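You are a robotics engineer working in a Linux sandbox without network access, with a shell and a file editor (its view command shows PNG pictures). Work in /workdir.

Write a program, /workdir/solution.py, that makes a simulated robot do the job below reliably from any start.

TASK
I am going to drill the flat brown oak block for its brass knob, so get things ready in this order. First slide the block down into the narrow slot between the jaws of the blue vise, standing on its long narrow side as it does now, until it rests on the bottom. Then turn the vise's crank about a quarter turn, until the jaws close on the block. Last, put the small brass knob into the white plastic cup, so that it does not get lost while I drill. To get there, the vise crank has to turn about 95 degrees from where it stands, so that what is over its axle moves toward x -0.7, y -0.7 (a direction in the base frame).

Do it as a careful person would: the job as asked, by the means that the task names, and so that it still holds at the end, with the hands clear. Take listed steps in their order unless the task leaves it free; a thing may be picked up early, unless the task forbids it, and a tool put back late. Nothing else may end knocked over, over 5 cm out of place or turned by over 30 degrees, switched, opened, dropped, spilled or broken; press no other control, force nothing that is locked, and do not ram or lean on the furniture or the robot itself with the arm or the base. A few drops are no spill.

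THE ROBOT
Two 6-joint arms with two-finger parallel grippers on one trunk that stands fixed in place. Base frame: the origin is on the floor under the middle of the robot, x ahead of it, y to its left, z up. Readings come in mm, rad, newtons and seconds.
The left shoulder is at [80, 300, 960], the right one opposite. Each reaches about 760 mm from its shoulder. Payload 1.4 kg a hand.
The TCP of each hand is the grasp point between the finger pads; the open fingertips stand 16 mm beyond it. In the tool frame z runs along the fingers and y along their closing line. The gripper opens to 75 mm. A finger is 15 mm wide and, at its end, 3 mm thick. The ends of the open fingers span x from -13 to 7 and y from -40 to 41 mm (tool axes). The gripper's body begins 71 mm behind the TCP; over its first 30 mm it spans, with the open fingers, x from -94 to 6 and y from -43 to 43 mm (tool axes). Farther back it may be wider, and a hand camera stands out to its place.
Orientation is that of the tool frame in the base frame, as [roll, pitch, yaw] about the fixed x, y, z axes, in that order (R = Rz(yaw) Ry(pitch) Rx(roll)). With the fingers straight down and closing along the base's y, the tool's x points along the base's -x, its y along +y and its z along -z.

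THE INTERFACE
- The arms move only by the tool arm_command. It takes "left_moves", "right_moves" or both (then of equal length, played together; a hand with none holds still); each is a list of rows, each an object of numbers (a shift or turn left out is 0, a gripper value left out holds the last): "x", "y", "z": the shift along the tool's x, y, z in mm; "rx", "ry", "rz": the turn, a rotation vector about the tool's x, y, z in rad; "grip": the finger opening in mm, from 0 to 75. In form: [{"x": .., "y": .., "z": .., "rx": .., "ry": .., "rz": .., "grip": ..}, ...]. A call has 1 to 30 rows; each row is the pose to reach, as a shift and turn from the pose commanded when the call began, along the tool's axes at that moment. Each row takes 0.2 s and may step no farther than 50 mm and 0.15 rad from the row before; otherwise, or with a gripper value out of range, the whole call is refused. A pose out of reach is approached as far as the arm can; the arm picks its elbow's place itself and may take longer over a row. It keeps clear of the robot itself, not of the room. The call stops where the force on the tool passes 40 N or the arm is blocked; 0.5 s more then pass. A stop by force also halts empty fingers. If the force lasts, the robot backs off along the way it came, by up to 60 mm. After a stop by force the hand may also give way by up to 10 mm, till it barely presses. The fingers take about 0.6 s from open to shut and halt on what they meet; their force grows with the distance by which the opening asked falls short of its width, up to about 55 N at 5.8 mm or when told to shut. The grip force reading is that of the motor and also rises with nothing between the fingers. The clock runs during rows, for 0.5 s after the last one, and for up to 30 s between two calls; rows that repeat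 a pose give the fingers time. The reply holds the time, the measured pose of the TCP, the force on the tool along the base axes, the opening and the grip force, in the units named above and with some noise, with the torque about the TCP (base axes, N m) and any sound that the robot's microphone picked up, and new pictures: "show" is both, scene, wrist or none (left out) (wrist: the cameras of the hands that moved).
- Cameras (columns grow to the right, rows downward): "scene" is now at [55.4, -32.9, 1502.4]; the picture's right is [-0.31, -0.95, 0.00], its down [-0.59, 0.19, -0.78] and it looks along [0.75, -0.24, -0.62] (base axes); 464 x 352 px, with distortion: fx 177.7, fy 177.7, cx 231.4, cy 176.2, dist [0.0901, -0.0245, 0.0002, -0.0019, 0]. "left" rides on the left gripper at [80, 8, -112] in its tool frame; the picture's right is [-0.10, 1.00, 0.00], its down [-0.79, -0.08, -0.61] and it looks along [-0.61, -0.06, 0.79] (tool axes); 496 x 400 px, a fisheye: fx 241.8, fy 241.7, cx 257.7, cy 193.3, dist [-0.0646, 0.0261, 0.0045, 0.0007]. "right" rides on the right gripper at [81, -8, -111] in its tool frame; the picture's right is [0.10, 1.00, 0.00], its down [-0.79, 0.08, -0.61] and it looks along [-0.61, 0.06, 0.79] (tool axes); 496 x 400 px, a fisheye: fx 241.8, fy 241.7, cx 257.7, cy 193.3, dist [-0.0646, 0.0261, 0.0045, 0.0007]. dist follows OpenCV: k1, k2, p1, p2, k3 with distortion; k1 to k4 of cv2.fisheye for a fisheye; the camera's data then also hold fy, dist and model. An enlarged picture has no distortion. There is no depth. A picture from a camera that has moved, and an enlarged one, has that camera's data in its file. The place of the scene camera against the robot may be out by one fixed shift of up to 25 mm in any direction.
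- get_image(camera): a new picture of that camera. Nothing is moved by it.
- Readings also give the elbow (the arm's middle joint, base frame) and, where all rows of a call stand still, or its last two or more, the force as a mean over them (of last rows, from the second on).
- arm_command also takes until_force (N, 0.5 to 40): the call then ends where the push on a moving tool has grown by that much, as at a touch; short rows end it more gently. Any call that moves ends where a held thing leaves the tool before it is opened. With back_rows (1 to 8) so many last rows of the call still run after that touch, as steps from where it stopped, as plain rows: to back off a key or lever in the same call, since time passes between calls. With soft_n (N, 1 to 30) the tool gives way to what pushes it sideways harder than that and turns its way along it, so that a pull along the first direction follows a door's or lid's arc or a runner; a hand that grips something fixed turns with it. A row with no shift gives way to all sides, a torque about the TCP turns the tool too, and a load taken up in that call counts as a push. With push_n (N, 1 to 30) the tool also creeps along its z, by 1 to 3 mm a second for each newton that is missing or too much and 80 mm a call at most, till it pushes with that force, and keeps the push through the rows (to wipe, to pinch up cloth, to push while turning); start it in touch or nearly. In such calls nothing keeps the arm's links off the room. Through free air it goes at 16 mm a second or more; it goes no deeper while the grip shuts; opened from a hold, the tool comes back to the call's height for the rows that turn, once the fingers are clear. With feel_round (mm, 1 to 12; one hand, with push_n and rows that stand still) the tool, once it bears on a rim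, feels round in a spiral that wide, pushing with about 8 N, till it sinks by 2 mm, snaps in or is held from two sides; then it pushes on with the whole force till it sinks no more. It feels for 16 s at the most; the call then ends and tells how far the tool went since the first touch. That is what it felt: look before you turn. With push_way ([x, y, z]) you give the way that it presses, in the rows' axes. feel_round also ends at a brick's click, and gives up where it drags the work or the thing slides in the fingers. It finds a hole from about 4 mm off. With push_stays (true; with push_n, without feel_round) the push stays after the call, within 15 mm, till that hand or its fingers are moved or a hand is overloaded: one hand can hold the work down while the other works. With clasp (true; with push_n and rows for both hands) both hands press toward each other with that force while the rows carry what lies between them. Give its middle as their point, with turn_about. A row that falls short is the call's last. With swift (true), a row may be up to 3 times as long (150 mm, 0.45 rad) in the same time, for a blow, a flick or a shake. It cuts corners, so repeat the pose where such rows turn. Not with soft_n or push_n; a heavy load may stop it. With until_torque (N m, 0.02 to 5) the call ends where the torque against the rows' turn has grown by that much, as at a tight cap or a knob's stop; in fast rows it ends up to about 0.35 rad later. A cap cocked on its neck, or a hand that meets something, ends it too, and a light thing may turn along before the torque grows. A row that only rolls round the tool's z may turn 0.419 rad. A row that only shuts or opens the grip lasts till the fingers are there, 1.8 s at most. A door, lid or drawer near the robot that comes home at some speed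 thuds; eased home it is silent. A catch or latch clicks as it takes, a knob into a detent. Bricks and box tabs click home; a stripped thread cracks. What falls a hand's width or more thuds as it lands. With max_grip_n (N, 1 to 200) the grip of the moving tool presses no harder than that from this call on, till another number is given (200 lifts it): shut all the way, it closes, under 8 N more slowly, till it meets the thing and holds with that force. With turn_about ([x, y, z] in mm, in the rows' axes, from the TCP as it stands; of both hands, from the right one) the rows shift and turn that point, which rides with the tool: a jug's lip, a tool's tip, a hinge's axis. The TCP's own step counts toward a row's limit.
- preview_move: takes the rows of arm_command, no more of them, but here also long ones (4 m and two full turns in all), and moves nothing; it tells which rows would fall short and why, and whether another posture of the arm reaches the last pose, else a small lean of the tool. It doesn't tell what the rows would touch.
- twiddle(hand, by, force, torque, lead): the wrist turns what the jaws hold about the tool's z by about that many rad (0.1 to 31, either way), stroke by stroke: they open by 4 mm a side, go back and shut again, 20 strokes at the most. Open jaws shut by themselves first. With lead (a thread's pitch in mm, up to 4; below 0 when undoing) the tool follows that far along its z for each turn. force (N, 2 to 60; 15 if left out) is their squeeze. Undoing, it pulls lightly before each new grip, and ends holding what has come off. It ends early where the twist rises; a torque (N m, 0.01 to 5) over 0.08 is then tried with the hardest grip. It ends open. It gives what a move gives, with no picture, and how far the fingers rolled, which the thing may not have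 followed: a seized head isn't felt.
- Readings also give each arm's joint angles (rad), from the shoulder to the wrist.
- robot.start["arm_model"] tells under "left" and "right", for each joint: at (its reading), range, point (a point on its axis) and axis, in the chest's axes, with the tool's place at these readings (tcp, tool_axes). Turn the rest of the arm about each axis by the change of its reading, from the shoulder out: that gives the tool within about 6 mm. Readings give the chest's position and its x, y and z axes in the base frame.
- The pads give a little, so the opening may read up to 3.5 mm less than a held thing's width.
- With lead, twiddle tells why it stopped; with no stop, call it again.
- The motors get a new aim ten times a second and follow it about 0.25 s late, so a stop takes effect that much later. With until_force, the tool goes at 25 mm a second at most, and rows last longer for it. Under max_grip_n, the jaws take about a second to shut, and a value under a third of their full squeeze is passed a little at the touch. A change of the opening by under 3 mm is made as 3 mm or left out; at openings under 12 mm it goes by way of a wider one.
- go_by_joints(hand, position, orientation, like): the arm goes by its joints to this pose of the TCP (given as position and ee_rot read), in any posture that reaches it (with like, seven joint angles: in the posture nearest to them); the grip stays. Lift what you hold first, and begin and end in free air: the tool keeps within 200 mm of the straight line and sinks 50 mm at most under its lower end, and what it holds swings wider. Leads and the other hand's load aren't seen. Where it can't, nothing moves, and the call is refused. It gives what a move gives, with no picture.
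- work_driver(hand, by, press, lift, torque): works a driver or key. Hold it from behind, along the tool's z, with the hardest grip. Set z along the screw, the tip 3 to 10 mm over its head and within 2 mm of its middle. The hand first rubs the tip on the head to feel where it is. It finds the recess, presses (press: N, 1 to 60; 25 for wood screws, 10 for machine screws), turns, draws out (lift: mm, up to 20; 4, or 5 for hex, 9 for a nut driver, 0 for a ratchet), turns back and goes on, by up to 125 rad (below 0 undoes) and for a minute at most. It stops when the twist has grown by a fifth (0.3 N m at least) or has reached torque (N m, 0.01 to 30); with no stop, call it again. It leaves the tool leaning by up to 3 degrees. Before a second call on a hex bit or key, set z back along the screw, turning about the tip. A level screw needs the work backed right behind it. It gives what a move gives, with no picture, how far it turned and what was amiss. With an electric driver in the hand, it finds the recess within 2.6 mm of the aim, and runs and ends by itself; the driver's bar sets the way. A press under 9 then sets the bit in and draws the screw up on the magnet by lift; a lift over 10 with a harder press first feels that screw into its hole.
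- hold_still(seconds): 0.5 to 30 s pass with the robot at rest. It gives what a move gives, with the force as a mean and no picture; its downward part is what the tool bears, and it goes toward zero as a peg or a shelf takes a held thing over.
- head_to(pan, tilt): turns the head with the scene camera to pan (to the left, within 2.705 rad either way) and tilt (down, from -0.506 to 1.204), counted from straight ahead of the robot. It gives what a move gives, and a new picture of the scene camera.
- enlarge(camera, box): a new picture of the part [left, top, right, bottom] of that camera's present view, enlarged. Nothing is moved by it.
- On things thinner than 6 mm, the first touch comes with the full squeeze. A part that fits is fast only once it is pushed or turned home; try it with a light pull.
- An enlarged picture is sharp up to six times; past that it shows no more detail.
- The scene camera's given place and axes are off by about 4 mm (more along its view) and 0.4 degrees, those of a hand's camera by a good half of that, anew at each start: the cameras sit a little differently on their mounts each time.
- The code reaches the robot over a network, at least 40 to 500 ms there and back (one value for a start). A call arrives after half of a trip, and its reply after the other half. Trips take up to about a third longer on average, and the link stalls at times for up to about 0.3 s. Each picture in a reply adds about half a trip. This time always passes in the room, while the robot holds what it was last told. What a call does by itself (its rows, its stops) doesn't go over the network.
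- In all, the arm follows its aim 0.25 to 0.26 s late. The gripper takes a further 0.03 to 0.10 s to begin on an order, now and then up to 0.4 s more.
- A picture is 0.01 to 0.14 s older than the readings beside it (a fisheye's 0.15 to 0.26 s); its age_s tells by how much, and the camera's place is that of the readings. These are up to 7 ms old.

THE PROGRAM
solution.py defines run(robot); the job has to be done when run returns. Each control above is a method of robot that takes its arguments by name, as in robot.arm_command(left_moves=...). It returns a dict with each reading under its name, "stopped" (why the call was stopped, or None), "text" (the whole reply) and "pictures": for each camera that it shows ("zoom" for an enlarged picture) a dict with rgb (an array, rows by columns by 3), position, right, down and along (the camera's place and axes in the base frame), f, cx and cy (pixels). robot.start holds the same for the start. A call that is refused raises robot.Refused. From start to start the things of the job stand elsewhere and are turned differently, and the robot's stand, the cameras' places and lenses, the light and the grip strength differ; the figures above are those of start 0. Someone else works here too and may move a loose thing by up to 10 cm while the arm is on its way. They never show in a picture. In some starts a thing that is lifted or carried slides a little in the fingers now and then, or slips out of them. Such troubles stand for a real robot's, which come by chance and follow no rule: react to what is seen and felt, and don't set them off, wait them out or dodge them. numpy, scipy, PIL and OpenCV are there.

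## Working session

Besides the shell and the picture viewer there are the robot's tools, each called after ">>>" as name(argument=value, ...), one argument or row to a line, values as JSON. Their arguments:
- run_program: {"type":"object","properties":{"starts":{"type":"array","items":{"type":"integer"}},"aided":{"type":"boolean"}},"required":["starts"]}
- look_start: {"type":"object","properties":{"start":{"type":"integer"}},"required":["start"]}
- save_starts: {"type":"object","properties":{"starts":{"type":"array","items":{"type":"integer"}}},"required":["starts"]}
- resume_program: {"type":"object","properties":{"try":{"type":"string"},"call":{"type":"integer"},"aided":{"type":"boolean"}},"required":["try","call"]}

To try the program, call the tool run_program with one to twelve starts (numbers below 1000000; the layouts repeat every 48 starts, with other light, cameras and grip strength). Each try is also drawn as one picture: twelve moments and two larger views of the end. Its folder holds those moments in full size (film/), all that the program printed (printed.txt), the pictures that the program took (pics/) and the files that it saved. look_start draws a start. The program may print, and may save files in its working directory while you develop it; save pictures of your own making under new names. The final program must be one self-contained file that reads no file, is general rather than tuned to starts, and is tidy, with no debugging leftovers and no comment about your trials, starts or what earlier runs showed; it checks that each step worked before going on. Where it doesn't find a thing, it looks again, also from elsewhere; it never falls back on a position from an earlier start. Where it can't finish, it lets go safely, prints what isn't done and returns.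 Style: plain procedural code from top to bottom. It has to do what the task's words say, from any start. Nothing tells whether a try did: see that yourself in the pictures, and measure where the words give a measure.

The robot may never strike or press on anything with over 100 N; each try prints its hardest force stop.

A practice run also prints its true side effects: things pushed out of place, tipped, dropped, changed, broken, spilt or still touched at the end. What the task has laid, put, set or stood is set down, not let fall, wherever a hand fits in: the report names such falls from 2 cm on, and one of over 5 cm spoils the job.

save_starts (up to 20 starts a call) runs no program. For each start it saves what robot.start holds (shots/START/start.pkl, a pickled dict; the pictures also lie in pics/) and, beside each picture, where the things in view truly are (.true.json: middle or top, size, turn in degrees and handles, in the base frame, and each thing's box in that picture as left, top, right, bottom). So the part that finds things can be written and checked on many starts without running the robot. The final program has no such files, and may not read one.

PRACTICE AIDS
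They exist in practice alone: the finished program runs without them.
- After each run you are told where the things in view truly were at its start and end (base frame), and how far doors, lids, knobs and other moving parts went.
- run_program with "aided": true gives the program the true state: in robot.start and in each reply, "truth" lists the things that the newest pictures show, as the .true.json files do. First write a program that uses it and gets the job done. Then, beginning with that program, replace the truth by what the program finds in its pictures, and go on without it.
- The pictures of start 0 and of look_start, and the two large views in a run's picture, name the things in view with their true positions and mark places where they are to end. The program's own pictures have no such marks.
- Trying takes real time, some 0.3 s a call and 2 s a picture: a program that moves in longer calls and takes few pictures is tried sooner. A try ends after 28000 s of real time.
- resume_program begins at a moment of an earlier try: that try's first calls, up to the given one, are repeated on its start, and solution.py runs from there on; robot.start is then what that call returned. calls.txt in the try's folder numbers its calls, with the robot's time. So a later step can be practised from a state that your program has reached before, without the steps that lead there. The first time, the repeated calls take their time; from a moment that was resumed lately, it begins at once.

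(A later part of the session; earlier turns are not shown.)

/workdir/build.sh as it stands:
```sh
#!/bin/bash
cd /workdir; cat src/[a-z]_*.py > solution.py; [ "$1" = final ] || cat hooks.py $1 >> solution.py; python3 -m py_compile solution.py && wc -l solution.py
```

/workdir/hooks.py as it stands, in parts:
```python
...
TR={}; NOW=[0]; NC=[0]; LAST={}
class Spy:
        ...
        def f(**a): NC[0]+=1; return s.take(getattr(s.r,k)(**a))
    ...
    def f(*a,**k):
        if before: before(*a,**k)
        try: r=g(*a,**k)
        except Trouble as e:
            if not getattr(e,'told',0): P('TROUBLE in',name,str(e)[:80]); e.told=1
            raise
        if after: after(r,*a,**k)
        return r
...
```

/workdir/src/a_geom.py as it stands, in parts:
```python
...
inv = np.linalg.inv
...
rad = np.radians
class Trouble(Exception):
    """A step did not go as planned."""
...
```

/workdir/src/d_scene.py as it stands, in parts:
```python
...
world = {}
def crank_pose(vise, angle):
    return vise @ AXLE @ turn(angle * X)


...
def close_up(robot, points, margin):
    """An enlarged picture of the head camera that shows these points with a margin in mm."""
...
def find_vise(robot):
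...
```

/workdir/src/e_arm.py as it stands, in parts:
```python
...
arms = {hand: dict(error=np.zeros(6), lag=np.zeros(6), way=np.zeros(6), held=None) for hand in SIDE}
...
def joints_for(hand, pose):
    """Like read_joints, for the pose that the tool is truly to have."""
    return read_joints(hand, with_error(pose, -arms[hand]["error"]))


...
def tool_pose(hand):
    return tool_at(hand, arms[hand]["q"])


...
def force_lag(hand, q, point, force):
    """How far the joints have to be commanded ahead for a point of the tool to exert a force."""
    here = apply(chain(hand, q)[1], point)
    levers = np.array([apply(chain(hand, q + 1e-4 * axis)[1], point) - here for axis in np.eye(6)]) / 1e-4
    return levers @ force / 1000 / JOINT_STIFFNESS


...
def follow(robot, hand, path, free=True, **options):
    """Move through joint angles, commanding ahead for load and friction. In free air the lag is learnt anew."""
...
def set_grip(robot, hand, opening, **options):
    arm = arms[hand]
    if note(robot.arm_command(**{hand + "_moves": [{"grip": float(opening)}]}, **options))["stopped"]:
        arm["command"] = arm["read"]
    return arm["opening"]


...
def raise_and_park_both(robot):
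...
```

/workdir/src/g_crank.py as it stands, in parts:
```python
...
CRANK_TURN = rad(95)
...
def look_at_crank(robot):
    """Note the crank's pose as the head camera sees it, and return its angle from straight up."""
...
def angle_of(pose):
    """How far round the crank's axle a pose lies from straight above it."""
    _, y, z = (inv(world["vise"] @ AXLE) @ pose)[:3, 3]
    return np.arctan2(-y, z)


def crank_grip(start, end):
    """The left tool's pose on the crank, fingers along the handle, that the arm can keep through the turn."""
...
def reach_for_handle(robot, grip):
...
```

>>> run_program(
  starts=[1,3,5,7],
  aided=true,
)

```text
start 1: the program ran to its end; ended at 181 s after 126 calls; force stops 0; side effects: none; picture: runs/027_start1/film.png
truly, at the start (base frame, mm): oak block middle [638.0, -119.0, 917.0], turned -111.0 degrees; vise jaws top [731.0, 4.0, 958.0], turned -135.0 degrees; vise crank middle [625.0, 111.0, 960.0], turned to 0.0 degrees (shut 0.0, open 360.0); cabinet knob middle [552.0, -279.0, 893.0], turned -167.0 degrees; oil measuring cup middle [699.0, -315.0, 930.0], turned -113.0 degrees; drive sprocket middle [490.0, -401.0, 886.0], turned 45.0 degrees; drive sprocket middle [391.0, -500.0, 886.0], turned 45.0 degrees; rag cabinet top drawer middle [631.0, -349.0, 713.0], slid to -0.0 (shut 0.0, open 392.0); valve cover middle [540.0, -592.0, 902.0], turned 45.0 degrees; vise jaw middle [700.0, 36.0, 968.0], slid to 0.0 (shut 0.0, open 42.0)
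truly, at the end (base frame, mm): oak block middle [734.0, 4.0, 995.0], turned -134.0 degrees; vise crank middle [605.0, 89.0, 926.0], turned to 97.1 degrees (shut 0.0, open 360.0); cabinet knob middle [720.0, -316.0, 897.0], turned -163.0 degrees; oil measuring cup middle [705.0, -316.0, 930.0], turned -113.0 degrees; drive sprocket middle [391.0, -500.0, 886.0], turned 45.0 degrees; drive sprocket middle [490.0, -401.0, 886.0], turned 45.0 degrees; valve cover middle [540.0, -592.0, 902.0], turned 45.0 degrees; washer heat dial middle [-1.0, -748.0, 800.0], turned to -0.0 degrees (shut 0.0, open 80.0)
truly, parts that move: vise crank turns from 0 (shut) to 360 (open) degrees: 0 at the start, -0.2 to 97.1 on the way, 97.1 at the end; rag cabinet top drawer slides from 0 (shut) to 392 (open) mm: -0 at the start, -0 to -0 on the way, -0 at the end; vise jaw slides from 0 (shut) to 42 (open) mm: 0 at the start, 0 to 1.5 on the way, 1.5 at the end; spray bottle trigger turns from 0 (shut) to 20 (open) degrees: -0 at the start, -0 to -0 on the way, -0 at the end; rag cabinet second drawer slides from 0 (shut) to 392 (open) mm: 0 at the start, 0 to 0 on the way, 0 at the end; washer heat dial turns from 0 (shut) to 80 (open) degrees: -0 at the start, -0 to -0 on the way, -0 at the end
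t 180 calls 126

start 3: the program ran to its end; ended at 167 s after 136 calls; force stops 2, the hardest at 105 N; side effects: oak block on the floor; picture: runs/027_start3/film.png
truly, at the start (base frame, mm): oak block middle [623.0, -139.0, 917.0], turned 31.0 degrees; vise jaws top [696.0, -31.0, 958.0], turned -135.0 degrees; vise crank middle [589.0, 75.0, 960.0], turned to 0.0 degrees (shut 0.0, open 360.0); cabinet knob middle [487.0, -276.0, 893.0], turned -164.0 degrees; oil measuring cup middle [570.0, -327.0, 930.0], turned -152.0 degrees; drive sprocket middle [450.0, -441.0, 886.0], turned 45.0 degrees; drive sprocket middle [351.0, -540.0, 886.0], turned 45.0 degrees; rag cabinet top drawer middle [596.0, -384.0, 713.0], slid to -0.0 (shut 0.0, open 392.0); valve cover middle [500.0, -631.0, 902.0], turned 45.0 degrees; vise jaw middle [664.0, 0.0, 968.0], slid to 0.0 (shut 0.0, open 42.0)
truly, at the end (base frame, mm): oak block middle [104.0, -313.0, 15.0], turned -126.0 degrees; vise crank middle [569.0, 55.0, 924.0], turned to 101.8 degrees (shut 0.0, open 360.0); cabinet knob middle [559.0, -328.0, 897.0], turned -93.0 degrees; oil measuring cup middle [559.0, -323.0, 930.0], turned -154.0 degrees; drive sprocket middle [351.0, -540.0, 886.0], turned 45.0 degrees; drive sprocket middle [450.0, -441.0, 886.0], turned 45.0 degrees; valve cover middle [500.0, -631.0, 902.0], turned 45.0 degrees; washer heat dial middle [-37.0, -784.0, 800.0], turned to -0.0 degrees (shut 0.0, open 80.0)
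truly, parts that move: vise crank turns from 0 (shut) to 360 (open) degrees: 0 at the start, 0 to 102.8 on the way, 101.8 at the end; rag cabinet top drawer slides from 0 (shut) to 392 (open) mm: -0 at the start, -0 to -0 on the way, -0 at the end; vise jaw slides from 0 (shut) to 42 (open) mm: 0 at the start, 0 to 7.7 on the way, -0 at the end; rag cabinet second drawer slides from 0 (shut) to 392 (open) mm: 0 at the start, 0 to 0 on the way, 0 at the end; spray bottle trigger turns from 0 (shut) to 20 (open) degrees: -0 at the start, -0 to -0 on the way, -0 at the end; washer heat dial turns from 0 (shut) to 80 (open) degrees: -0 at the start, -0 to -0 on the way, -0 at the end
t 167 calls 136 119.3 c100 STOP row 7 (left hand):  85 N (the readings are from after the ; 121.7 c101 STOP row 1 (left hand):  105 N (the readings are from after the

start 5: the program ran to its end; ended at 53 s after 44 calls; force stops 0; side effects: none; picture: runs/027_start5/film.png
truly, at the start (base frame, mm): oak block middle [580.0, -168.0, 917.0], turned 46.0 degrees; vise jaws top [696.0, -31.0, 958.0], turned -135.0 degrees; vise crank middle [589.0, 75.0, 960.0], turned to 0.0 degrees (shut 0.0, open 360.0); cabinet knob middle [549.0, -362.0, 893.0], turned 45.0 degrees; oil measuring cup middle [703.0, -273.0, 930.0], turned 90.0 degrees; drive sprocket middle [461.0, -430.0, 886.0], turned 45.0 degrees; drive sprocket middle [362.0, -529.0, 886.0], turned 45.0 degrees; rag cabinet top drawer middle [596.0, -384.0, 713.0], slid to -0.0 (shut 0.0, open 392.0); valve cover middle [511.0, -621.0, 902.0], turned 45.0 degrees; vise jaw middle [664.0, 0.0, 968.0], slid to 0.0 (shut 0.0, open 42.0)
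truly, at the end (base frame, mm): oak block middle [589.0, -177.0, 917.0], turned 0.0 degrees; vise jaws top [696.0, -31.0, 958.0], turned -135.0 degrees; vise crank middle [589.0, 75.0, 960.0], turned to 0.0 degrees (shut 0.0, open 360.0); cabinet knob middle [549.0, -362.0, 893.0], turned 45.0 degrees; oil measuring cup middle [703.0, -273.0, 930.0], turned 90.0 degrees; vise jaw middle [664.0, 0.0, 968.0], slid to 0.0 (shut 0.0, open 42.0); drive sprocket middle [461.0, -430.0, 886.0], turned 45.0 degrees; sponge middle [852.0, -115.0, 896.0]; flower pot middle [841.0, -318.0, 925.0], turned 45.0 degrees; rag cabinet top drawer middle [596.0, -384.0, 713.0], slid to -0.0 (shut 0.0, open 392.0); measuring jug middle [990.0, -283.0, 952.0], turned 45.0 degrees
truly, parts that move: vise crank turns from 0 (shut) to 360 (open) degrees: 0 at the start, 0 to 0 on the way, 0 at the end; rag cabinet top drawer slides from 0 (shut) to 392 (open) mm: -0 at the start, -0 to -0 on the way, -0 at the end; vise jaw slides from 0 (shut) to 42 (open) mm: 0 at the start, 0 to 0 on the way, 0 at the end
CRASH    raise Trouble(stopped) <run_path>.Trouble: stopped in row 4 (right hand): the held thing left the tool; the commanded pose is now the measured one 
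t 53 calls 44  53.2 c44 STOP row 4 (right hand): the held thing left the tool; the comman

start 7: the program ran to its end; ended at 184 s after 124 calls; force stops 0; side effects: none; picture: runs/027_start7/film.png
truly, at the start (base frame, mm): oak block middle [634.0, -129.0, 917.0], turned -34.0 degrees; vise jaws top [731.0, 4.0, 958.0], turned -135.0 degrees; vise crank middle [625.0, 111.0, 960.0], turned to 0.0 degrees (shut 0.0, open 360.0); cabinet knob middle [542.0, -206.0, 893.0], turned -27.0 degrees; oil measuring cup middle [618.0, -311.0, 930.0], turned 95.0 degrees; drive sprocket middle [402.0, -489.0, 886.0], turned 45.0 degrees; drive sprocket middle [501.0, -390.0, 886.0], turned 45.0 degrees; valve cover middle [550.0, -581.0, 902.0], turned 45.0 degrees; rag cabinet top drawer middle [631.0, -349.0, 713.0], slid to -0.0 (shut 0.0, open 392.0); vise jaw middle [700.0, 36.0, 968.0], slid to 0.0 (shut 0.0, open 42.0)
truly, at the end (base frame, mm): oak block middle [736.0, 6.0, 995.0], turned 43.0 degrees; vise jaws top [731.0, 4.0, 958.0], turned -135.0 degrees; vise crank middle [605.0, 89.0, 925.0], turned to 99.1 degrees (shut 0.0, open 360.0); cabinet knob middle [637.0, -183.0, 893.0], turned 30.0 degrees; oil measuring cup middle [618.0, -311.0, 930.0], turned 95.0 degrees; drive sprocket middle [501.0, -390.0, 886.0], turned 45.0 degrees; vise jaw middle [701.0, 35.0, 968.0], slid to 1.5 (shut 0.0, open 42.0); rag cabinet top drawer middle [631.0, -349.0, 713.0], slid to -0.0 (shut 0.0, open 392.0); flower pot middle [877.0, -283.0, 925.0], turned 45.0 degrees; sponge middle [887.0, -80.0, 896.0]; drive sprocket middle [402.0, -489.0, 886.0], turned 45.0 degrees; valve cover middle [550.0, -581.0, 902.0], turned 45.0 degrees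; rag cabinet second drawer middle [627.0, -344.0, 507.0], slid to 0.0 (shut 0.0, open 392.0); measuring jug middle [1025.0, -247.0, 952.0], turned 45.0 degrees; flower pot middle [863.0, -523.0, 925.0], turned 45.0 degrees
truly, parts that move: vise crank turns from 0 (shut) to 360 (open) degrees: 0 at the start, 0 to 99.1 on the way, 99.1 at the end; rag cabinet top drawer slides from 0 (shut) to 392 (open) mm: -0 at the start, -0 to -0 on the way, -0 at the end; vise jaw slides from 0 (shut) to 42 (open) mm: 0 at the start, 0 to 1.5 on the way, 1.5 at the end; rag cabinet second drawer slides from 0 (shut) to 392 (open) mm: 0 at the start, 0 to 0 on the way, 0 at the end
CRASH ion.py", line 1103, in take_knob     raise Trouble("the fingers did not close on the knob") <run_path>.Trouble: the fingers did not close on the knob 
t 184 calls 124 183.8 c124 TROUBLE in take_knob the fingers did not close on the knob
```

```bash
cd /workdir && cat > lg.sh <<'E'
#!/bin/bash
# lg.sh run_start fromcall tocall [grep]
awk -v a=$2 -v b=$3 '{c=substr($2,2)+0} $2 ~ /^c[0-9]/ && c>=a && c<=b' runs/$1/log.txt | sed 's/  */ /g; s/\[ /[/g; s/\. / /g; s/\.\]/]/g; s/ lag \[[^]]*\]//; s/ err \[[^]]*\] \[[^]]*\]//' | grep -E "${4:-.}" | cut -c1-170
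E
chmod +x lg.sh; ./lg.sh 027_start3 55 140; echo; ./lg.sh 027_start7 110 130; echo; ./lg.sh 027_start5 25 50
```

```text
 59.9 c55 sight block sup 0.92 0.86 d [0 -0 -0] [32.9 -186 -40.4] yaw -37.4 tilt 0.0 | true [31.8 -184.4 -41 ] yaw -37 tilt 0
 61.7 c56 grip 0 -> 29.4
 63.0 c57 move [6 -223 26] miss [0.2 0.6 -2.5] 0.6 F [-4 -0 -4]
 64.8 c58 move [6 -223 140] miss [0.1 -0.9 1.6] 0.4 F [-1 -1 -6]
 67.2 c59 move [0 -156 140] miss [-2 0.7 -1.4] 0.6 F [-10 -1 -5]
 67.2 c61 sight block sup 0.95 0.84 1.00 0.90 d [0.4 2.9 -2 ] [-0.6 -105.7 117.4] yaw 0.4 tilt 1.8 | true [0 -105.9 117 ] yaw 1 tilt 2
 70.8 c63 move [-0 -79 137] miss [-0.4 -0.7 -3.9] 0.6 F [-6 -2 -2]
 70.8 c65 sight block sup 0.87 0.71 0.99 0.90 d [0.8 0.2 -1.2] [-0.1 -35.8 103.3] yaw 0.8 tilt 0.6 | true [0 -36.6 104 ] yaw 1 tilt 0
 72.6 c66 move [-1 -64 105] miss [-0.5 -0.1 1 ] 0.4 F [-7 -2 -0]
 72.6 c68 sight block sup 0.74 0.61 0.98 0.89 d [0.2 -2.1 0.8] [1.3 -22.1 78.4] yaw -0.2 tilt 1.0 | true [2.1 -21.8 79 ] yaw -1 tilt 0
 74.4 c69 move [2 -44 77] miss [0.5 0.3 1.2] 0.4 F [-1 -1 -2]
 74.4 c71 sight block sup 0.75 0.69 0.97 0.88 d [1.2 -1.8 -0.7] [3.8 0.3 50.3] yaw 0.4 tilt 0.3 | true [3.5 0.8 51 ] yaw 0 tilt 1
 76.5 c73 move [3 -44 70] miss [0.3 1.6 0.8] 0.1 F [-4 -0 0]
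 77.6 c74 move [3 -44 62] miss [-0.1 0.9 4 ] 1.0 F [2 1 2]
 78.6 c75 move [7 -44 62] miss [-1.8 0.6 3.3] 0.6 F [-8 -0 -0]
 78.6 c77 sight block sup 0.96 0.79 0.99 0.89 d [-0.1 2.3 -0.8] [1.9 2.8 39.5] yaw 0.6 tilt 1.2 | true [2.1 2.3 40 ] yaw 0 tilt 1
 80.1 c78 grip 55 -> 54.5
 80.1 c78 released
 81.3 c79 move [3 -57 79] miss [1.7 -0.9 -6.4] 0.7 F [6 2 -1]
 82.4 c80 move [4 -128 98] miss [-0.6 -1.7 6.5] 1.0 F [8 2 1]
 88.5 c81 travel right [-5 -1 17 -2 -2 -1]
 88.5 c82 crank angle 0.3 true 0.0 jaw 0.0
 89.8 c83 grip 60 -> 60.0
 94.1 c84 travel left [4 6 -15 11 2 -3]
 94.1 c85 sight crank sup 0.88 0.91 d [24.5 3.4 -0.6] angle 1.3 true 0.0 jaw 0.0
 95.3 c86 move [-244 5 58] miss [1.5 -0.4 -1 ] 0.4 F [-2 1 0]
 95.3 c87 sight crank sup 0.99 0.92 d [2.1 1.2 -0.1] angle 1.0 true 0.0 jaw 0.0
 98.0 c89 move [-196 -1 47] miss [0 -0.1 -0.4] 0.3 F [4 -0 2]
 98.0 c90 sight crank sup 0.99 0.91 d [3.8 -2.2 0.1] angle 0.4 true 0.0 jaw 0.0
100.5 c93 move [-196 -0 47] miss [-0.3 1.4 1.6] 0.6 F [1 -1 2]
100.5 c94 sight crank sup 0.99 0.87 d [0.6 -0.2 0.2] angle 0.1 true 0.0 jaw 0.0
101.9 c95 grip 0 -> 21.2
119.3 c100 STOP stopped in row 7 (left hand): the force on the tool passed its limit at 85 N (the readings are from after the 
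119.3 c100 TROUBLE in wind stopped in row 7 (left hand): the force on the tool passed its limit at 85 N (th
121.7 c101 STOP stopped in row 1 (left hand): the force on the tool passed its limit at 105 N (the readings are from after the
121.7 c101 grip 29 -> 30.6
122.7 c102 grip 50 -> 50.4
124.5 c103 move [-262 -73 -42] miss [3.8 -10.3 14.5] 4.3 F [3 -3 -4]
133.9 c105 travel left [122 42 -91 -19 132 71]
133.9 c106 crank angle 102.1 true 101.5 jaw -0.0
133.9 c108 find cup True [119.1 -299.1 -26.4] | true [120.2 -298.3 -28 ]
133.9 c110 find knob True [25.8 -322 -63.8] | true [25.5 -320.9 -65 ]
135.8 c111 grip 56 -> 54.5
140.5 c112 travel right [-20 14 -12 -21 -2 -10]
140.5 c113 sight knob sup 0.97 0.94 d [-2.9 -0.2 6.6] [25.4 -322.2 -63.9] | true [25.5 -320.9 -65 ]
142.7 c115 move [12 -336 -26] miss [0.4 2.1 0.4] 0.4 F [-5 -1 -2]
142.7 c116 sight knob sup 0.90 0.81 d [-3.6 -1.4 -2.1] [25.5 -320.6 -63.6] | true [25.5 -320.9 -65 ]
145.2 c118 move [20 -326 -56] miss [-1.7 -1.8 -4.6] 0.5 F [7 0 -1]
145.2 c119 sight knob sup 0.89 0.83 d [1.9 0.7 1.5] [24.8 -321.6 -63.7] | true [25.5 -320.9 -65 ]
147.0 c121 move [20 -327 -60] miss [0.8 -1.1 0.5] 0.2 F [2 0 1]
147.0 c122 sight knob sup 0.89 0.87 d [-1.4 0.9 -0.3] [25.3 -321.9 -63.5] | true [25.5 -320.9 -65 ]
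148.8 c123 grip 0 -> 29.7
150.1 c124 move [18 -329 -36] miss [3.8 2.1 7.2] 1.1 F [1 0 -4]
152.2 c125 move [67 -345 78] miss [0.4 2.8 -0 ] 0.6 F [-9 0 -6]
152.2 c126 sight cup sup 0.97 0.86 d [2.6 0.8 -1 ] [119.1 -299.3 -26.7] | true [120.2 -298.3 -28 ]
154.8 c128 move [117 -302 63] miss [-0.6 1.3 -2.4] 0.5 F [-3 -0 0]
154.8 c129 sight cup sup 0.97 0.72 d [0.2 -2.9 1.6] [118.4 -300.4 -26.9] | true [120.2 -298.3 -28 ]
157.2 c131 move [116 -303 32] miss [-1.3 0 -0.8] 0.4 F [12 -2 5]
158.8 c132 move [116 -303 11] miss [-1.1 -0.1 0.9] 0.5 F [8 -0 1]
159.6 c133 grip 42 -> 41.6
159.6 c133 released
161.6 c134 move [116 -303 78] miss [-0.4 -1.5 1.7] 0.4 F [-7 -1 -4]
162.8 c135 move [67 -345 78] miss [-0.5 1.5 -3.4] 0.3 F [8 -1 5]
167.0 c136 travel right [5 16 -6 -11 12 3]
167.0 c136 end

163.5 c110 find cup True [140.8 -305 -26.1] | true [142.8 -303.1 -28 ]
163.5 c112 find knob True [13.6 -284.4 -63.9] | true [14.8 -282.6 -65 ]
167.2 c113 grip 56 -> 54.7
173.2 c114 travel right [0 -10 23 -1 14 5]
173.2 c115 sight knob sup 0.99 0.88 d [-2.7 -0.5 -0 ] [13.5 -284.8 -63.8] | true [14.8 -282.6 -65 ]
175.2 c116 move [9 -292 -19] miss [-1.4 -1.5 -1 ] 0.2 F [-1 -1 2]
175.2 c117 sight knob sup 0.56 0.00 d [-16.3 -6.3 -4.7] [17.5 -275.8 -63.1] | true [52.3 -208.3 -65 ]
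178.9 c119 move [16 -278 -53] miss [0.1 1.5 0.7] 0.3 F [0 0 1]
178.9 c120 sight knob sup 0.56 0.00 d [-14 -4.6 5.4] [21.2 -268.3 -63.9] | true [52.3 -208.3 -65 ]
182.1 c122 move [20 -270 -58] miss [1.5 -0.2 -0 ] 0.1 F [2 0 2]
182.1 c123 sight knob sup 0.81 0.00 d [-9.6 -2.5 5.3] [24 -263.5 -64.6] | true [52.3 -208.3 -65 ]
183.8 c124 grip 0 -> 0.0
183.8 c124 TROUBLE in take_knob the fingers did not close on the knob
183.8 c124 Traceback (most recent call last):
183.8 c124 end

 24.2 c26 sight block sup 0.99 0.94 0.97 0.91 d [-1.8 1.3 3.7] [26 -176.6 -11.2] yaw -44.1 tilt 1.7 | true [28.3 -175.2 -13 ] yaw -44 tilt 1
 26.0 c27 move [31 -179 -18] miss [-1.6 -0.1 -0.7] 0.4 F [-2 -1 -0]
 27.2 c28 move [31 -179 -26] miss [-0.3 -1 5.9] 0.2 F [-1 1 6]
 28.2 c29 grip 55 -> 54.5
 28.2 c29 released
 30.0 c30 move [9 -204 53] miss [1.8 -0.4 -1.5] 0.6 F [-0 -1 -3]
 36.4 c31 travel right [5 4 -11 8 3 6]
 36.4 c33 find block True [26.9 -178.9 -39.6] yaw -45.0 tilt 0.0 | true [29 -177.3 -41 ] yaw -45 tilt 0
 38.5 c34 grip 58.0 -> 57.7
 46.3 c36 travel right [-4 -1 0 -9 -3 -4]
 46.3 c37 sight block sup 0.99 0.87 d [-2.7 3.7 1.9] [27.6 -178.1 -39.4] yaw -45.1 tilt 0.0 | true [29 -177.3 -41 ] yaw -45 tilt 0
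 48.6 c39 move [-35 -241 -6] miss [0 -1.2 -3 ] 0.1 F [0 1 -1]
 48.6 c40 sight block sup 0.99 0.85 d [-0.2 0.3 -0.9] [28.1 -178.1 -39.5] yaw -45.1 tilt 0.0 | true [29 -177.3 -41 ] yaw -45 tilt 0
 50.2 c41 move [-3 -209 -10] miss [-0.4 0.3 0.6] 0.1 F [-6 -1 2]
 50.2 c42 sight block sup 0.99 0.89 d [-0.1 -1.7 -0.9] [28 -178.4 -40 ] yaw -45.1 tilt 0.0 | true [29 -177.3 -41 ] yaw -45 tilt 0
 51.5 c43 grip 0 -> 29.6
 53.2 c44 STOP stopped in row 4 (right hand): the held thing left the tool; the commanded pose is now the measured one
 53.2 c44 TROUBLE in move stopped in row 4 (right hand): the held thing left the tool; the commanded pose 
 53.2 c44 e 921, in slide_into_slot
 53.2 c44 end
```

```bash
cd /workdir && cat > e21.py <<'E'

def _run(robot):
    raise_and_park_both(robot); find_vise(robot); look_at_crank(robot)
    g0=crank_grip(0,CRANK_TURN); reach_for_handle(robot,g0)
    set_grip(robot,'left',0,max_grip_n=200); arm=arms['left']; lag=arm['lag']
    grip=inv(crank_pose(world['vise'],angle_of(tool_pose('left'))))@tool_pose('left')
    close_up(robot,world['vise'][:3,3],200)
    S=dict(a=0.,f=np.zeros(2))
    def go(*legs):
        path=[]
        for a1,f1,n in legs:
            a0,f0=S['a'],S['f']; f1=np.array(f1,float)
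            for k in np.arange(1,n+1)/n:
                crank=crank_pose(world['vise'],rad(a0+k*(a1-a0))); q=joints_for('left',crank@grip)[0]; f=f0+k*(f1-f0)
                path.append(q+force_lag('left',q,(0,0,0),-crank[:3,:3]@(f[0],f[1],0)))
            S['a'],S['f']=a1,f1
        try: follow(robot,'left',path,free=False)
        except Trouble as e:
            arm['lag']=lag; W('[%s]'%str(e)[11:85]); S['f']=np.zeros(2); S['a']=np.degrees(angle_of(tool_pose('left')))
            if 'blocked' not in str(e): raise
    def st(): c,j=TR['vise crank']['now'],TR['vise jaw']['now']; return '%.1f:%.1f(%+.2f)'%(c,j,j-c/72)
    def W(s): open('res.txt','a').write(s+'\n')
    k=int(world['vise'][0,3]*7+world['vise'][1,3]*3+robot.start['left_position'][0]*10)
    try:
      for rep in range(2):
        for goal in (46,62,78,94):
            k+=1; name='ABCD'[k%4]; s0=st()
            go((S['a'],(24,3),6)); s1=st()
            go((goal,(24,3),int(abs(goal-S['a'])/1.6)+1)); s2=st(); a=S['a']; r=np.degrees(angle_of(tool_pose('left')))
            if name=='A': go((a,(0,0),6))
            if name=='B': go((a-6,(0,-3),8))
            if name=='C': go((a-2,(24,-3),3),(a-6,(0,-3),4))
            if name=='D': go((a,(0,0),2))
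            W('%s in %s %s  at %s aim %.0f read %.0f -> %s'%(name,s0,s1,s2,a,r,st()))
            if TR['vise jaw']['now']>2.2: raise Trouble('chatter')
        if rep==0:
            go((S['a'],(26,-3),6)); go((45,(26,-3),25)); go((10,(26,-3),20)); W('back '+st())
    except Trouble as e: W(str(e)[:20])
    set_grip(robot,'left',50)
E
./build.sh e21.py
```

```text
1298 solution.py
```

>>> run_program(
  starts=[9,0,3,10,4],
  aided=true,
)

```text
start 9: the program ran to its end; ended at 64 s after 36 calls; force stops 1, the hardest at 114 N; side effects: none; picture: runs/028_start9/film.png
truly, at the start (base frame, mm): oak block middle [630.0, -124.0, 917.0], turned 5.0 degrees; vise jaws top [731.0, 4.0, 958.0], turned -135.0 degrees; vise crank middle [625.0, 111.0, 960.0], turned to 0.0 degrees (shut 0.0, open 360.0); cabinet knob middle [566.0, -303.0, 893.0], turned 139.0 degrees; oil measuring cup middle [739.0, -220.0, 930.0], turned 46.0 degrees; drive sprocket middle [482.0, -409.0, 886.0], turned 45.0 degrees; drive sprocket middle [383.0, -508.0, 886.0], turned 45.0 degrees; rag cabinet top drawer middle [631.0, -349.0, 713.0], slid to -0.0 (shut 0.0, open 392.0); valve cover middle [532.0, -600.0, 902.0], turned 45.0 degrees; vise jaw middle [700.0, 36.0, 968.0], slid to 0.0 (shut 0.0, open 42.0)
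truly, at the end (base frame, mm): oak block middle [630.0, -124.0, 917.0], turned 5.0 degrees; vise crank middle [614.0, 88.0, 912.0], turned to 126.3 degrees (shut 0.0, open 360.0); cabinet knob middle [566.0, -303.0, 893.0], turned 139.0 degrees; oil measuring cup middle [739.0, -220.0, 930.0], turned 46.0 degrees; vise jaw middle [706.0, 30.0, 968.0], slid to 8.5 (shut 0.0, open 42.0); drive sprocket middle [383.0, -508.0, 886.0], turned 45.0 degrees; drive sprocket middle [482.0, -409.0, 886.0], turned 45.0 degrees; valve cover middle [532.0, -600.0, 902.0], turned 45.0 degrees; sponge middle [887.0, -80.0, 896.0]; washer heat dial middle [-1.0, -748.0, 800.0], turned to -0.0 degrees (shut 0.0, open 80.0)
truly, parts that move: vise crank turns from 0 (shut) to 360 (open) degrees: 0 at the start, -0.1 to 126.3 on the way, 126.3 at the end; rag cabinet top drawer slides from 0 (shut) to 392 (open) mm: -0 at the start, -0 to -0 on the way, -0 at the end; vise jaw slides from 0 (shut) to 42 (open) mm: 0 at the start, 0 to 8.5 on the way, 8.5 at the end; washer heat dial turns from 0 (shut) to 80 (open) degrees: -0 at the start, -0 to -0 on the way, -0 at the end
t 64 calls 36  60.3 c35 STOP row 5 (left hand):  114 N (the readings are from after the

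start 0: the program ran to its end; ended at 61 s after 37 calls; force stops 1, the hardest at 64 N; side effects: none; picture: runs/028_start0/film.png
truly, at the start (base frame, mm): oak block middle [625.0, -195.0, 917.0], turned -123.0 degrees; vise jaws top [731.0, -66.0, 958.0], turned -135.0 degrees; vise crank middle [625.0, 40.0, 960.0], turned to 0.0 degrees (shut 0.0, open 360.0); cabinet knob middle [595.0, -343.0, 893.0], turned 73.0 degrees; oil measuring cup middle [728.0, -378.0, 930.0], turned 27.0 degrees; drive sprocket middle [508.0, -454.0, 886.0], turned 45.0 degrees; drive sprocket middle [409.0, -553.0, 886.0], turned 45.0 degrees; rag cabinet top drawer middle [631.0, -419.0, 713.0], slid to -0.0 (shut 0.0, open 392.0); valve cover middle [557.0, -645.0, 902.0], turned 45.0 degrees; vise jaw middle [700.0, -35.0, 968.0], slid to 0.0 (shut 0.0, open 42.0)
truly, at the end (base frame, mm): oak block middle [625.0, -195.0, 917.0], turned -123.0 degrees; vise crank middle [609.0, 14.0, 926.0], turned to 97.1 degrees (shut 0.0, open 360.0); cabinet knob middle [595.0, -343.0, 893.0], turned 73.0 degrees; oil measuring cup middle [728.0, -378.0, 930.0], turned 27.0 degrees; vise jaw middle [705.0, -40.0, 968.0], slid to 7.2 (shut 0.0, open 42.0); drive sprocket middle [409.0, -553.0, 886.0], turned 45.0 degrees; drive sprocket middle [508.0, -454.0, 886.0], turned 45.0 degrees; valve cover middle [557.0, -645.0, 902.0], turned 45.0 degrees; sponge middle [887.0, -151.0, 896.0]; washer heat dial middle [-1.0, -819.0, 800.0], turned to -0.0 degrees (shut 0.0, open 80.0)
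truly, parts that move: vise crank turns from 0 (shut) to 360 (open) degrees: 0 at the start, -0.1 to 99.3 on the way, 97.1 at the end; rag cabinet top drawer slides from 0 (shut) to 392 (open) mm: -0 at the start, -0 to -0 on the way, -0 at the end; vise jaw slides from 0 (shut) to 42 (open) mm: 0 at the start, 0 to 7.2 on the way, 7.2 at the end; washer heat dial turns from 0 (shut) to 80 (open) degrees: -0 at the start, -0 to -0 on the way, -0 at the end
t 61 calls 37  57.4 c36 STOP row 4 (left hand):  64 N (the readings are from after the

start 3: the program ran to its end; ended at 56 s after 37 calls; force stops 2, the hardest at 88 N; side effects: none; picture: runs/028_start3/film.png
truly, at the start (base frame, mm): oak block middle [623.0, -139.0, 917.0], turned 31.0 degrees; vise jaws top [696.0, -31.0, 958.0], turned -135.0 degrees; vise crank middle [589.0, 75.0, 960.0], turned to 0.0 degrees (shut 0.0, open 360.0); cabinet knob middle [487.0, -276.0, 893.0], turned -164.0 degrees; oil measuring cup middle [570.0, -327.0, 930.0], turned -152.0 degrees; drive sprocket middle [450.0, -441.0, 886.0], turned 45.0 degrees; drive sprocket middle [351.0, -540.0, 886.0], turned 45.0 degrees; rag cabinet top drawer middle [596.0, -384.0, 713.0], slid to -0.0 (shut 0.0, open 392.0); valve cover middle [500.0, -631.0, 902.0], turned 45.0 degrees; vise jaw middle [664.0, 0.0, 968.0], slid to 0.0 (shut 0.0, open 42.0)
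truly, at the end (base frame, mm): oak block middle [623.0, -139.0, 917.0], turned 31.0 degrees; vise crank middle [573.0, 50.0, 928.0], turned to 94.2 degrees (shut 0.0, open 360.0); cabinet knob middle [487.0, -276.0, 893.0], turned -164.0 degrees; oil measuring cup middle [570.0, -327.0, 930.0], turned -152.0 degrees; vise jaw middle [669.0, -4.0, 968.0], slid to 6.2 (shut 0.0, open 42.0); drive sprocket middle [351.0, -540.0, 886.0], turned 45.0 degrees; drive sprocket middle [450.0, -441.0, 886.0], turned 45.0 degrees; valve cover middle [500.0, -631.0, 902.0], turned 45.0 degrees; sponge middle [852.0, -115.0, 896.0]; washer heat dial middle [-37.0, -784.0, 800.0], turned to -0.0 degrees (shut 0.0, open 80.0)
truly, parts that move: vise crank turns from 0 (shut) to 360 (open) degrees: 0 at the start, 0 to 99 on the way, 94.2 at the end; rag cabinet top drawer slides from 0 (shut) to 392 (open) mm: -0 at the start, -0 to -0 on the way, -0 at the end; vise jaw slides from 0 (shut) to 42 (open) mm: 0 at the start, 0 to 6.2 on the way, 6.2 at the end; washer heat dial turns from 0 (shut) to 80 (open) degrees: -0 at the start, -0 to -0 on the way, -0 at the end
t 56 calls 37  54.3 c36 STOP row 4 (left hand):  57 N (the readings are from after the ;  55.7 c37 STOP row 1 (left hand):  88 N (the readings are from after the

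start 10: the program ran to its end; ended at 60 s after 39 calls; force stops 1, the hardest at 56 N; side effects: none; picture: runs/028_start10/film.png
truly, at the start (base frame, mm): oak block middle [604.0, -157.0, 917.0], turned -156.0 degrees; vise jaws top [767.0, 40.0, 958.0], turned -135.0 degrees; vise crank middle [660.0, 146.0, 960.0], turned to 0.0 degrees (shut 0.0, open 360.0); cabinet knob middle [508.0, -267.0, 893.0], turned -23.0 degrees; oil measuring cup middle [663.0, -372.0, 930.0], turned -85.0 degrees; drive sprocket middle [436.0, -455.0, 886.0], turned 45.0 degrees; drive sprocket middle [337.0, -554.0, 886.0], turned 45.0 degrees; valve cover middle [486.0, -646.0, 902.0], turned 45.0 degrees; rag cabinet top drawer middle [667.0, -313.0, 713.0], slid to -0.0 (shut 0.0, open 392.0); vise jaw middle [735.0, 71.0, 968.0], slid to 0.0 (shut 0.0, open 42.0)
truly, at the end (base frame, mm): oak block middle [604.0, -157.0, 917.0], turned -156.0 degrees; vise crank middle [639.0, 125.0, 932.0], turned to 85.6 degrees (shut 0.0, open 360.0); cabinet knob middle [508.0, -267.0, 893.0], turned -23.0 degrees; oil measuring cup middle [663.0, -372.0, 930.0], turned -85.0 degrees; drive sprocket middle [337.0, -554.0, 886.0], turned 45.0 degrees; vise jaw middle [735.0, 71.0, 968.0], slid to -0.0 (shut 0.0, open 42.0); drive sprocket middle [436.0, -455.0, 886.0], turned 45.0 degrees; valve cover middle [486.0, -646.0, 902.0], turned 45.0 degrees; washer heat dial middle [34.0, -713.0, 800.0], turned to -0.0 degrees (shut 0.0, open 80.0); sponge middle [922.0, -45.0, 896.0]
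truly, parts that move: vise crank turns from 0 (shut) to 360 (open) degrees: 0 at the start, -0.2 to 100.3 on the way, 85.6 at the end; rag cabinet top drawer slides from 0 (shut) to 392 (open) mm: -0 at the start, -0 to -0 on the way, -0 at the end; vise jaw slides from 0 (shut) to 42 (open) mm: 0 at the start, 0 to 1.3 on the way, -0 at the end; washer heat dial turns from 0 (shut) to 80 (open) degrees: -0 at the start, -0 to -0 on the way, -0 at the end
t 60 calls 39  56.0 c38 STOP row 7 (left hand):  56 N (the readings are from after the

start 4: the program ran to its end; ended at 56 s after 34 calls; force stops 2, the hardest at 53 N; side effects: none; picture: runs/028_start4/film.png
truly, at the start (base frame, mm): oak block middle [590.0, 99.0, 917.0], turned 167.0 degrees; vise jaws top [564.0, 270.0, 958.0], turned -90.0 degrees; vise crank middle [413.0, 270.0, 960.0], turned to 0.0 degrees (shut 0.0, open 360.0); cabinet knob middle [678.0, -190.0, 893.0], turned -132.0 degrees; oil measuring cup middle [662.0, -76.0, 930.0], turned -163.0 degrees; vise jaw middle [519.0, 270.0, 968.0], slid to 0.0 (shut 0.0, open 42.0); drive sprocket middle [680.0, -326.0, 886.0], turned 90.0 degrees; drive sprocket middle [680.0, -466.0, 886.0], turned 90.0 degrees
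truly, at the end (base frame, mm): oak block middle [590.0, 99.0, 917.0], turned 167.0 degrees; vise crank middle [419.0, 240.0, 931.0], turned to 87.4 degrees (shut 0.0, open 360.0); cabinet knob middle [678.0, -190.0, 893.0], turned -132.0 degrees; oil measuring cup middle [662.0, -76.0, 930.0], turned -163.0 degrees; vise jaw middle [525.0, 270.0, 968.0], slid to 6.0 (shut 0.0, open 42.0); sponge middle [734.0, 321.0, 896.0]
truly, parts that move: vise crank turns from 0 (shut) to 360 (open) degrees: 0 at the start, -1.1 to 98.1 on the way, 87.4 at the end; vise jaw slides from 0 (shut) to 42 (open) mm: 0 at the start, 0 to 6 on the way, 6 at the end
t 56 calls 34  53.7 c33 STOP row 4 (left hand):  53 N (the readings are from after the ;  56.0 c34 STOP row 1 (left hand):  52 N (the readings are from after the
```

```bash
cd /workdir; tail -n 20 runs/028_*/res.txt
```

```text
==> runs/028_start0/res.txt <==
C in -0.0:-0.0(+0.00) 0.1:-0.0(-0.00)  at 51.0:0.4(-0.31) aim 46 read 51 -> 46.3:0.5(-0.14)
D in 46.3:0.5(-0.14) 46.1:0.4(-0.24)  at 67.4:0.6(-0.34) aim 62 read 70 -> 67.5:1.0(+0.06)
A in 67.5:1.0(+0.06) 67.8:0.7(-0.24)  at 83.4:0.8(-0.36) aim 78 read 88 -> 83.2:1.0(-0.16)
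B in 83.2:1.0(-0.16) 83.5:1.0(-0.16)  at 99.3:1.1(-0.28) aim 94 read 103 -> 94.9:1.2(-0.12)
[row 4 (left hand): the force on the tool passed its limit at 64 N (the rea]
stopped in row 4 (le

==> runs/028_start10/res.txt <==
D in -0.1:0.0(+0.00) -0.2:-0.0(+0.00)  at 47.4:0.4(-0.26) aim 46 read 48 -> 47.6:0.6(-0.06)
A in 47.6:0.6(-0.06) 47.7:0.4(-0.26)  at 65.1:0.5(-0.40) aim 62 read 68 -> 65.1:0.9(-0.00)
B in 65.1:0.9(-0.00) 65.6:0.7(-0.21)  at 81.8:0.7(-0.44) aim 78 read 87 -> 79.8:1.0(-0.11)
C in 79.8:1.0(-0.11) 79.9:0.9(-0.21)  at 100.3:1.0(-0.39) aim 94 read 107 -> 95.8:1.2(-0.13)
[row 7 (left hand): the force on the tool passed its limit at 56 N (the rea]
stopped in row 7 (le

==> runs/028_start3/res.txt <==
C in -0.0:-0.0(+0.00) 0.3:-0.0(-0.00)  at 48.1:0.4(-0.27) aim 46 read 50 -> 43.7:0.5(-0.11)
D in 43.7:0.5(-0.11) 43.8:0.4(-0.21)  at 66.5:0.6(-0.32) aim 62 read 71 -> 66.5:0.9(-0.02)
A in 66.5:0.9(-0.02) 66.8:0.7(-0.23)  at 83.1:0.8(-0.35) aim 78 read 89 -> 83.1:1.0(-0.15)
B in 83.1:1.0(-0.15) 83.5:1.0(-0.16)  at 99.0:1.0(-0.38) aim 94 read 105 -> 94.1:1.3(-0.01)
[row 4 (left hand): the force on the tool passed its limit at 57 N (the rea]
stopped in row 4 (le

==> runs/028_start4/res.txt <==
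C in -0.7:0.0(+0.01) -1.1:-0.0(+0.02)  at 45.6:0.3(-0.33) aim 46 read 49 -> 40.5:0.4(-0.16)
D in 40.5:0.4(-0.16) 40.9:0.3(-0.27)  at 64.0:0.6(-0.29) aim 62 read 67 -> 64.3:0.7(-0.19)
A in 64.3:0.7(-0.19) 64.7:0.7(-0.20)  at 81.3:0.8(-0.33) aim 78 read 84 -> 81.5:0.9(-0.23)
B in 81.5:0.9(-0.23) 81.7:0.9(-0.23)  at 98.1:1.1(-0.26) aim 94 read 100 -> 92.3:1.2(-0.08)
[row 4 (left hand): the force on the tool passed its limit at 53 N (the rea]
stopped in row 4 (le

==> runs/028_start9/res.txt <==
A in -0.1:0.0(+0.00) 0.1:-0.0(-0.00)  at 48.0:0.4(-0.27) aim 46 read 48 -> 48.0:0.5(-0.17)
B in 48.0:0.5(-0.17) 48.0:0.4(-0.27)  at 64.3:0.5(-0.39) aim 62 read 66 -> 59.9:0.7(-0.13)
C in 59.9:0.7(-0.13) 59.9:0.6(-0.23)  at 81.0:0.7(-0.43) aim 78 read 85 -> 76.3:1.1(+0.04)
D in 76.3:1.1(+0.04) 76.3:0.8(-0.26)  at 96.3:0.9(-0.44) aim 94 read 101 -> 96.7:1.3(-0.04)
[row 5 (left hand): the force on the tool passed its limit at 114 N (the re]
stopped in row 5 (le
```

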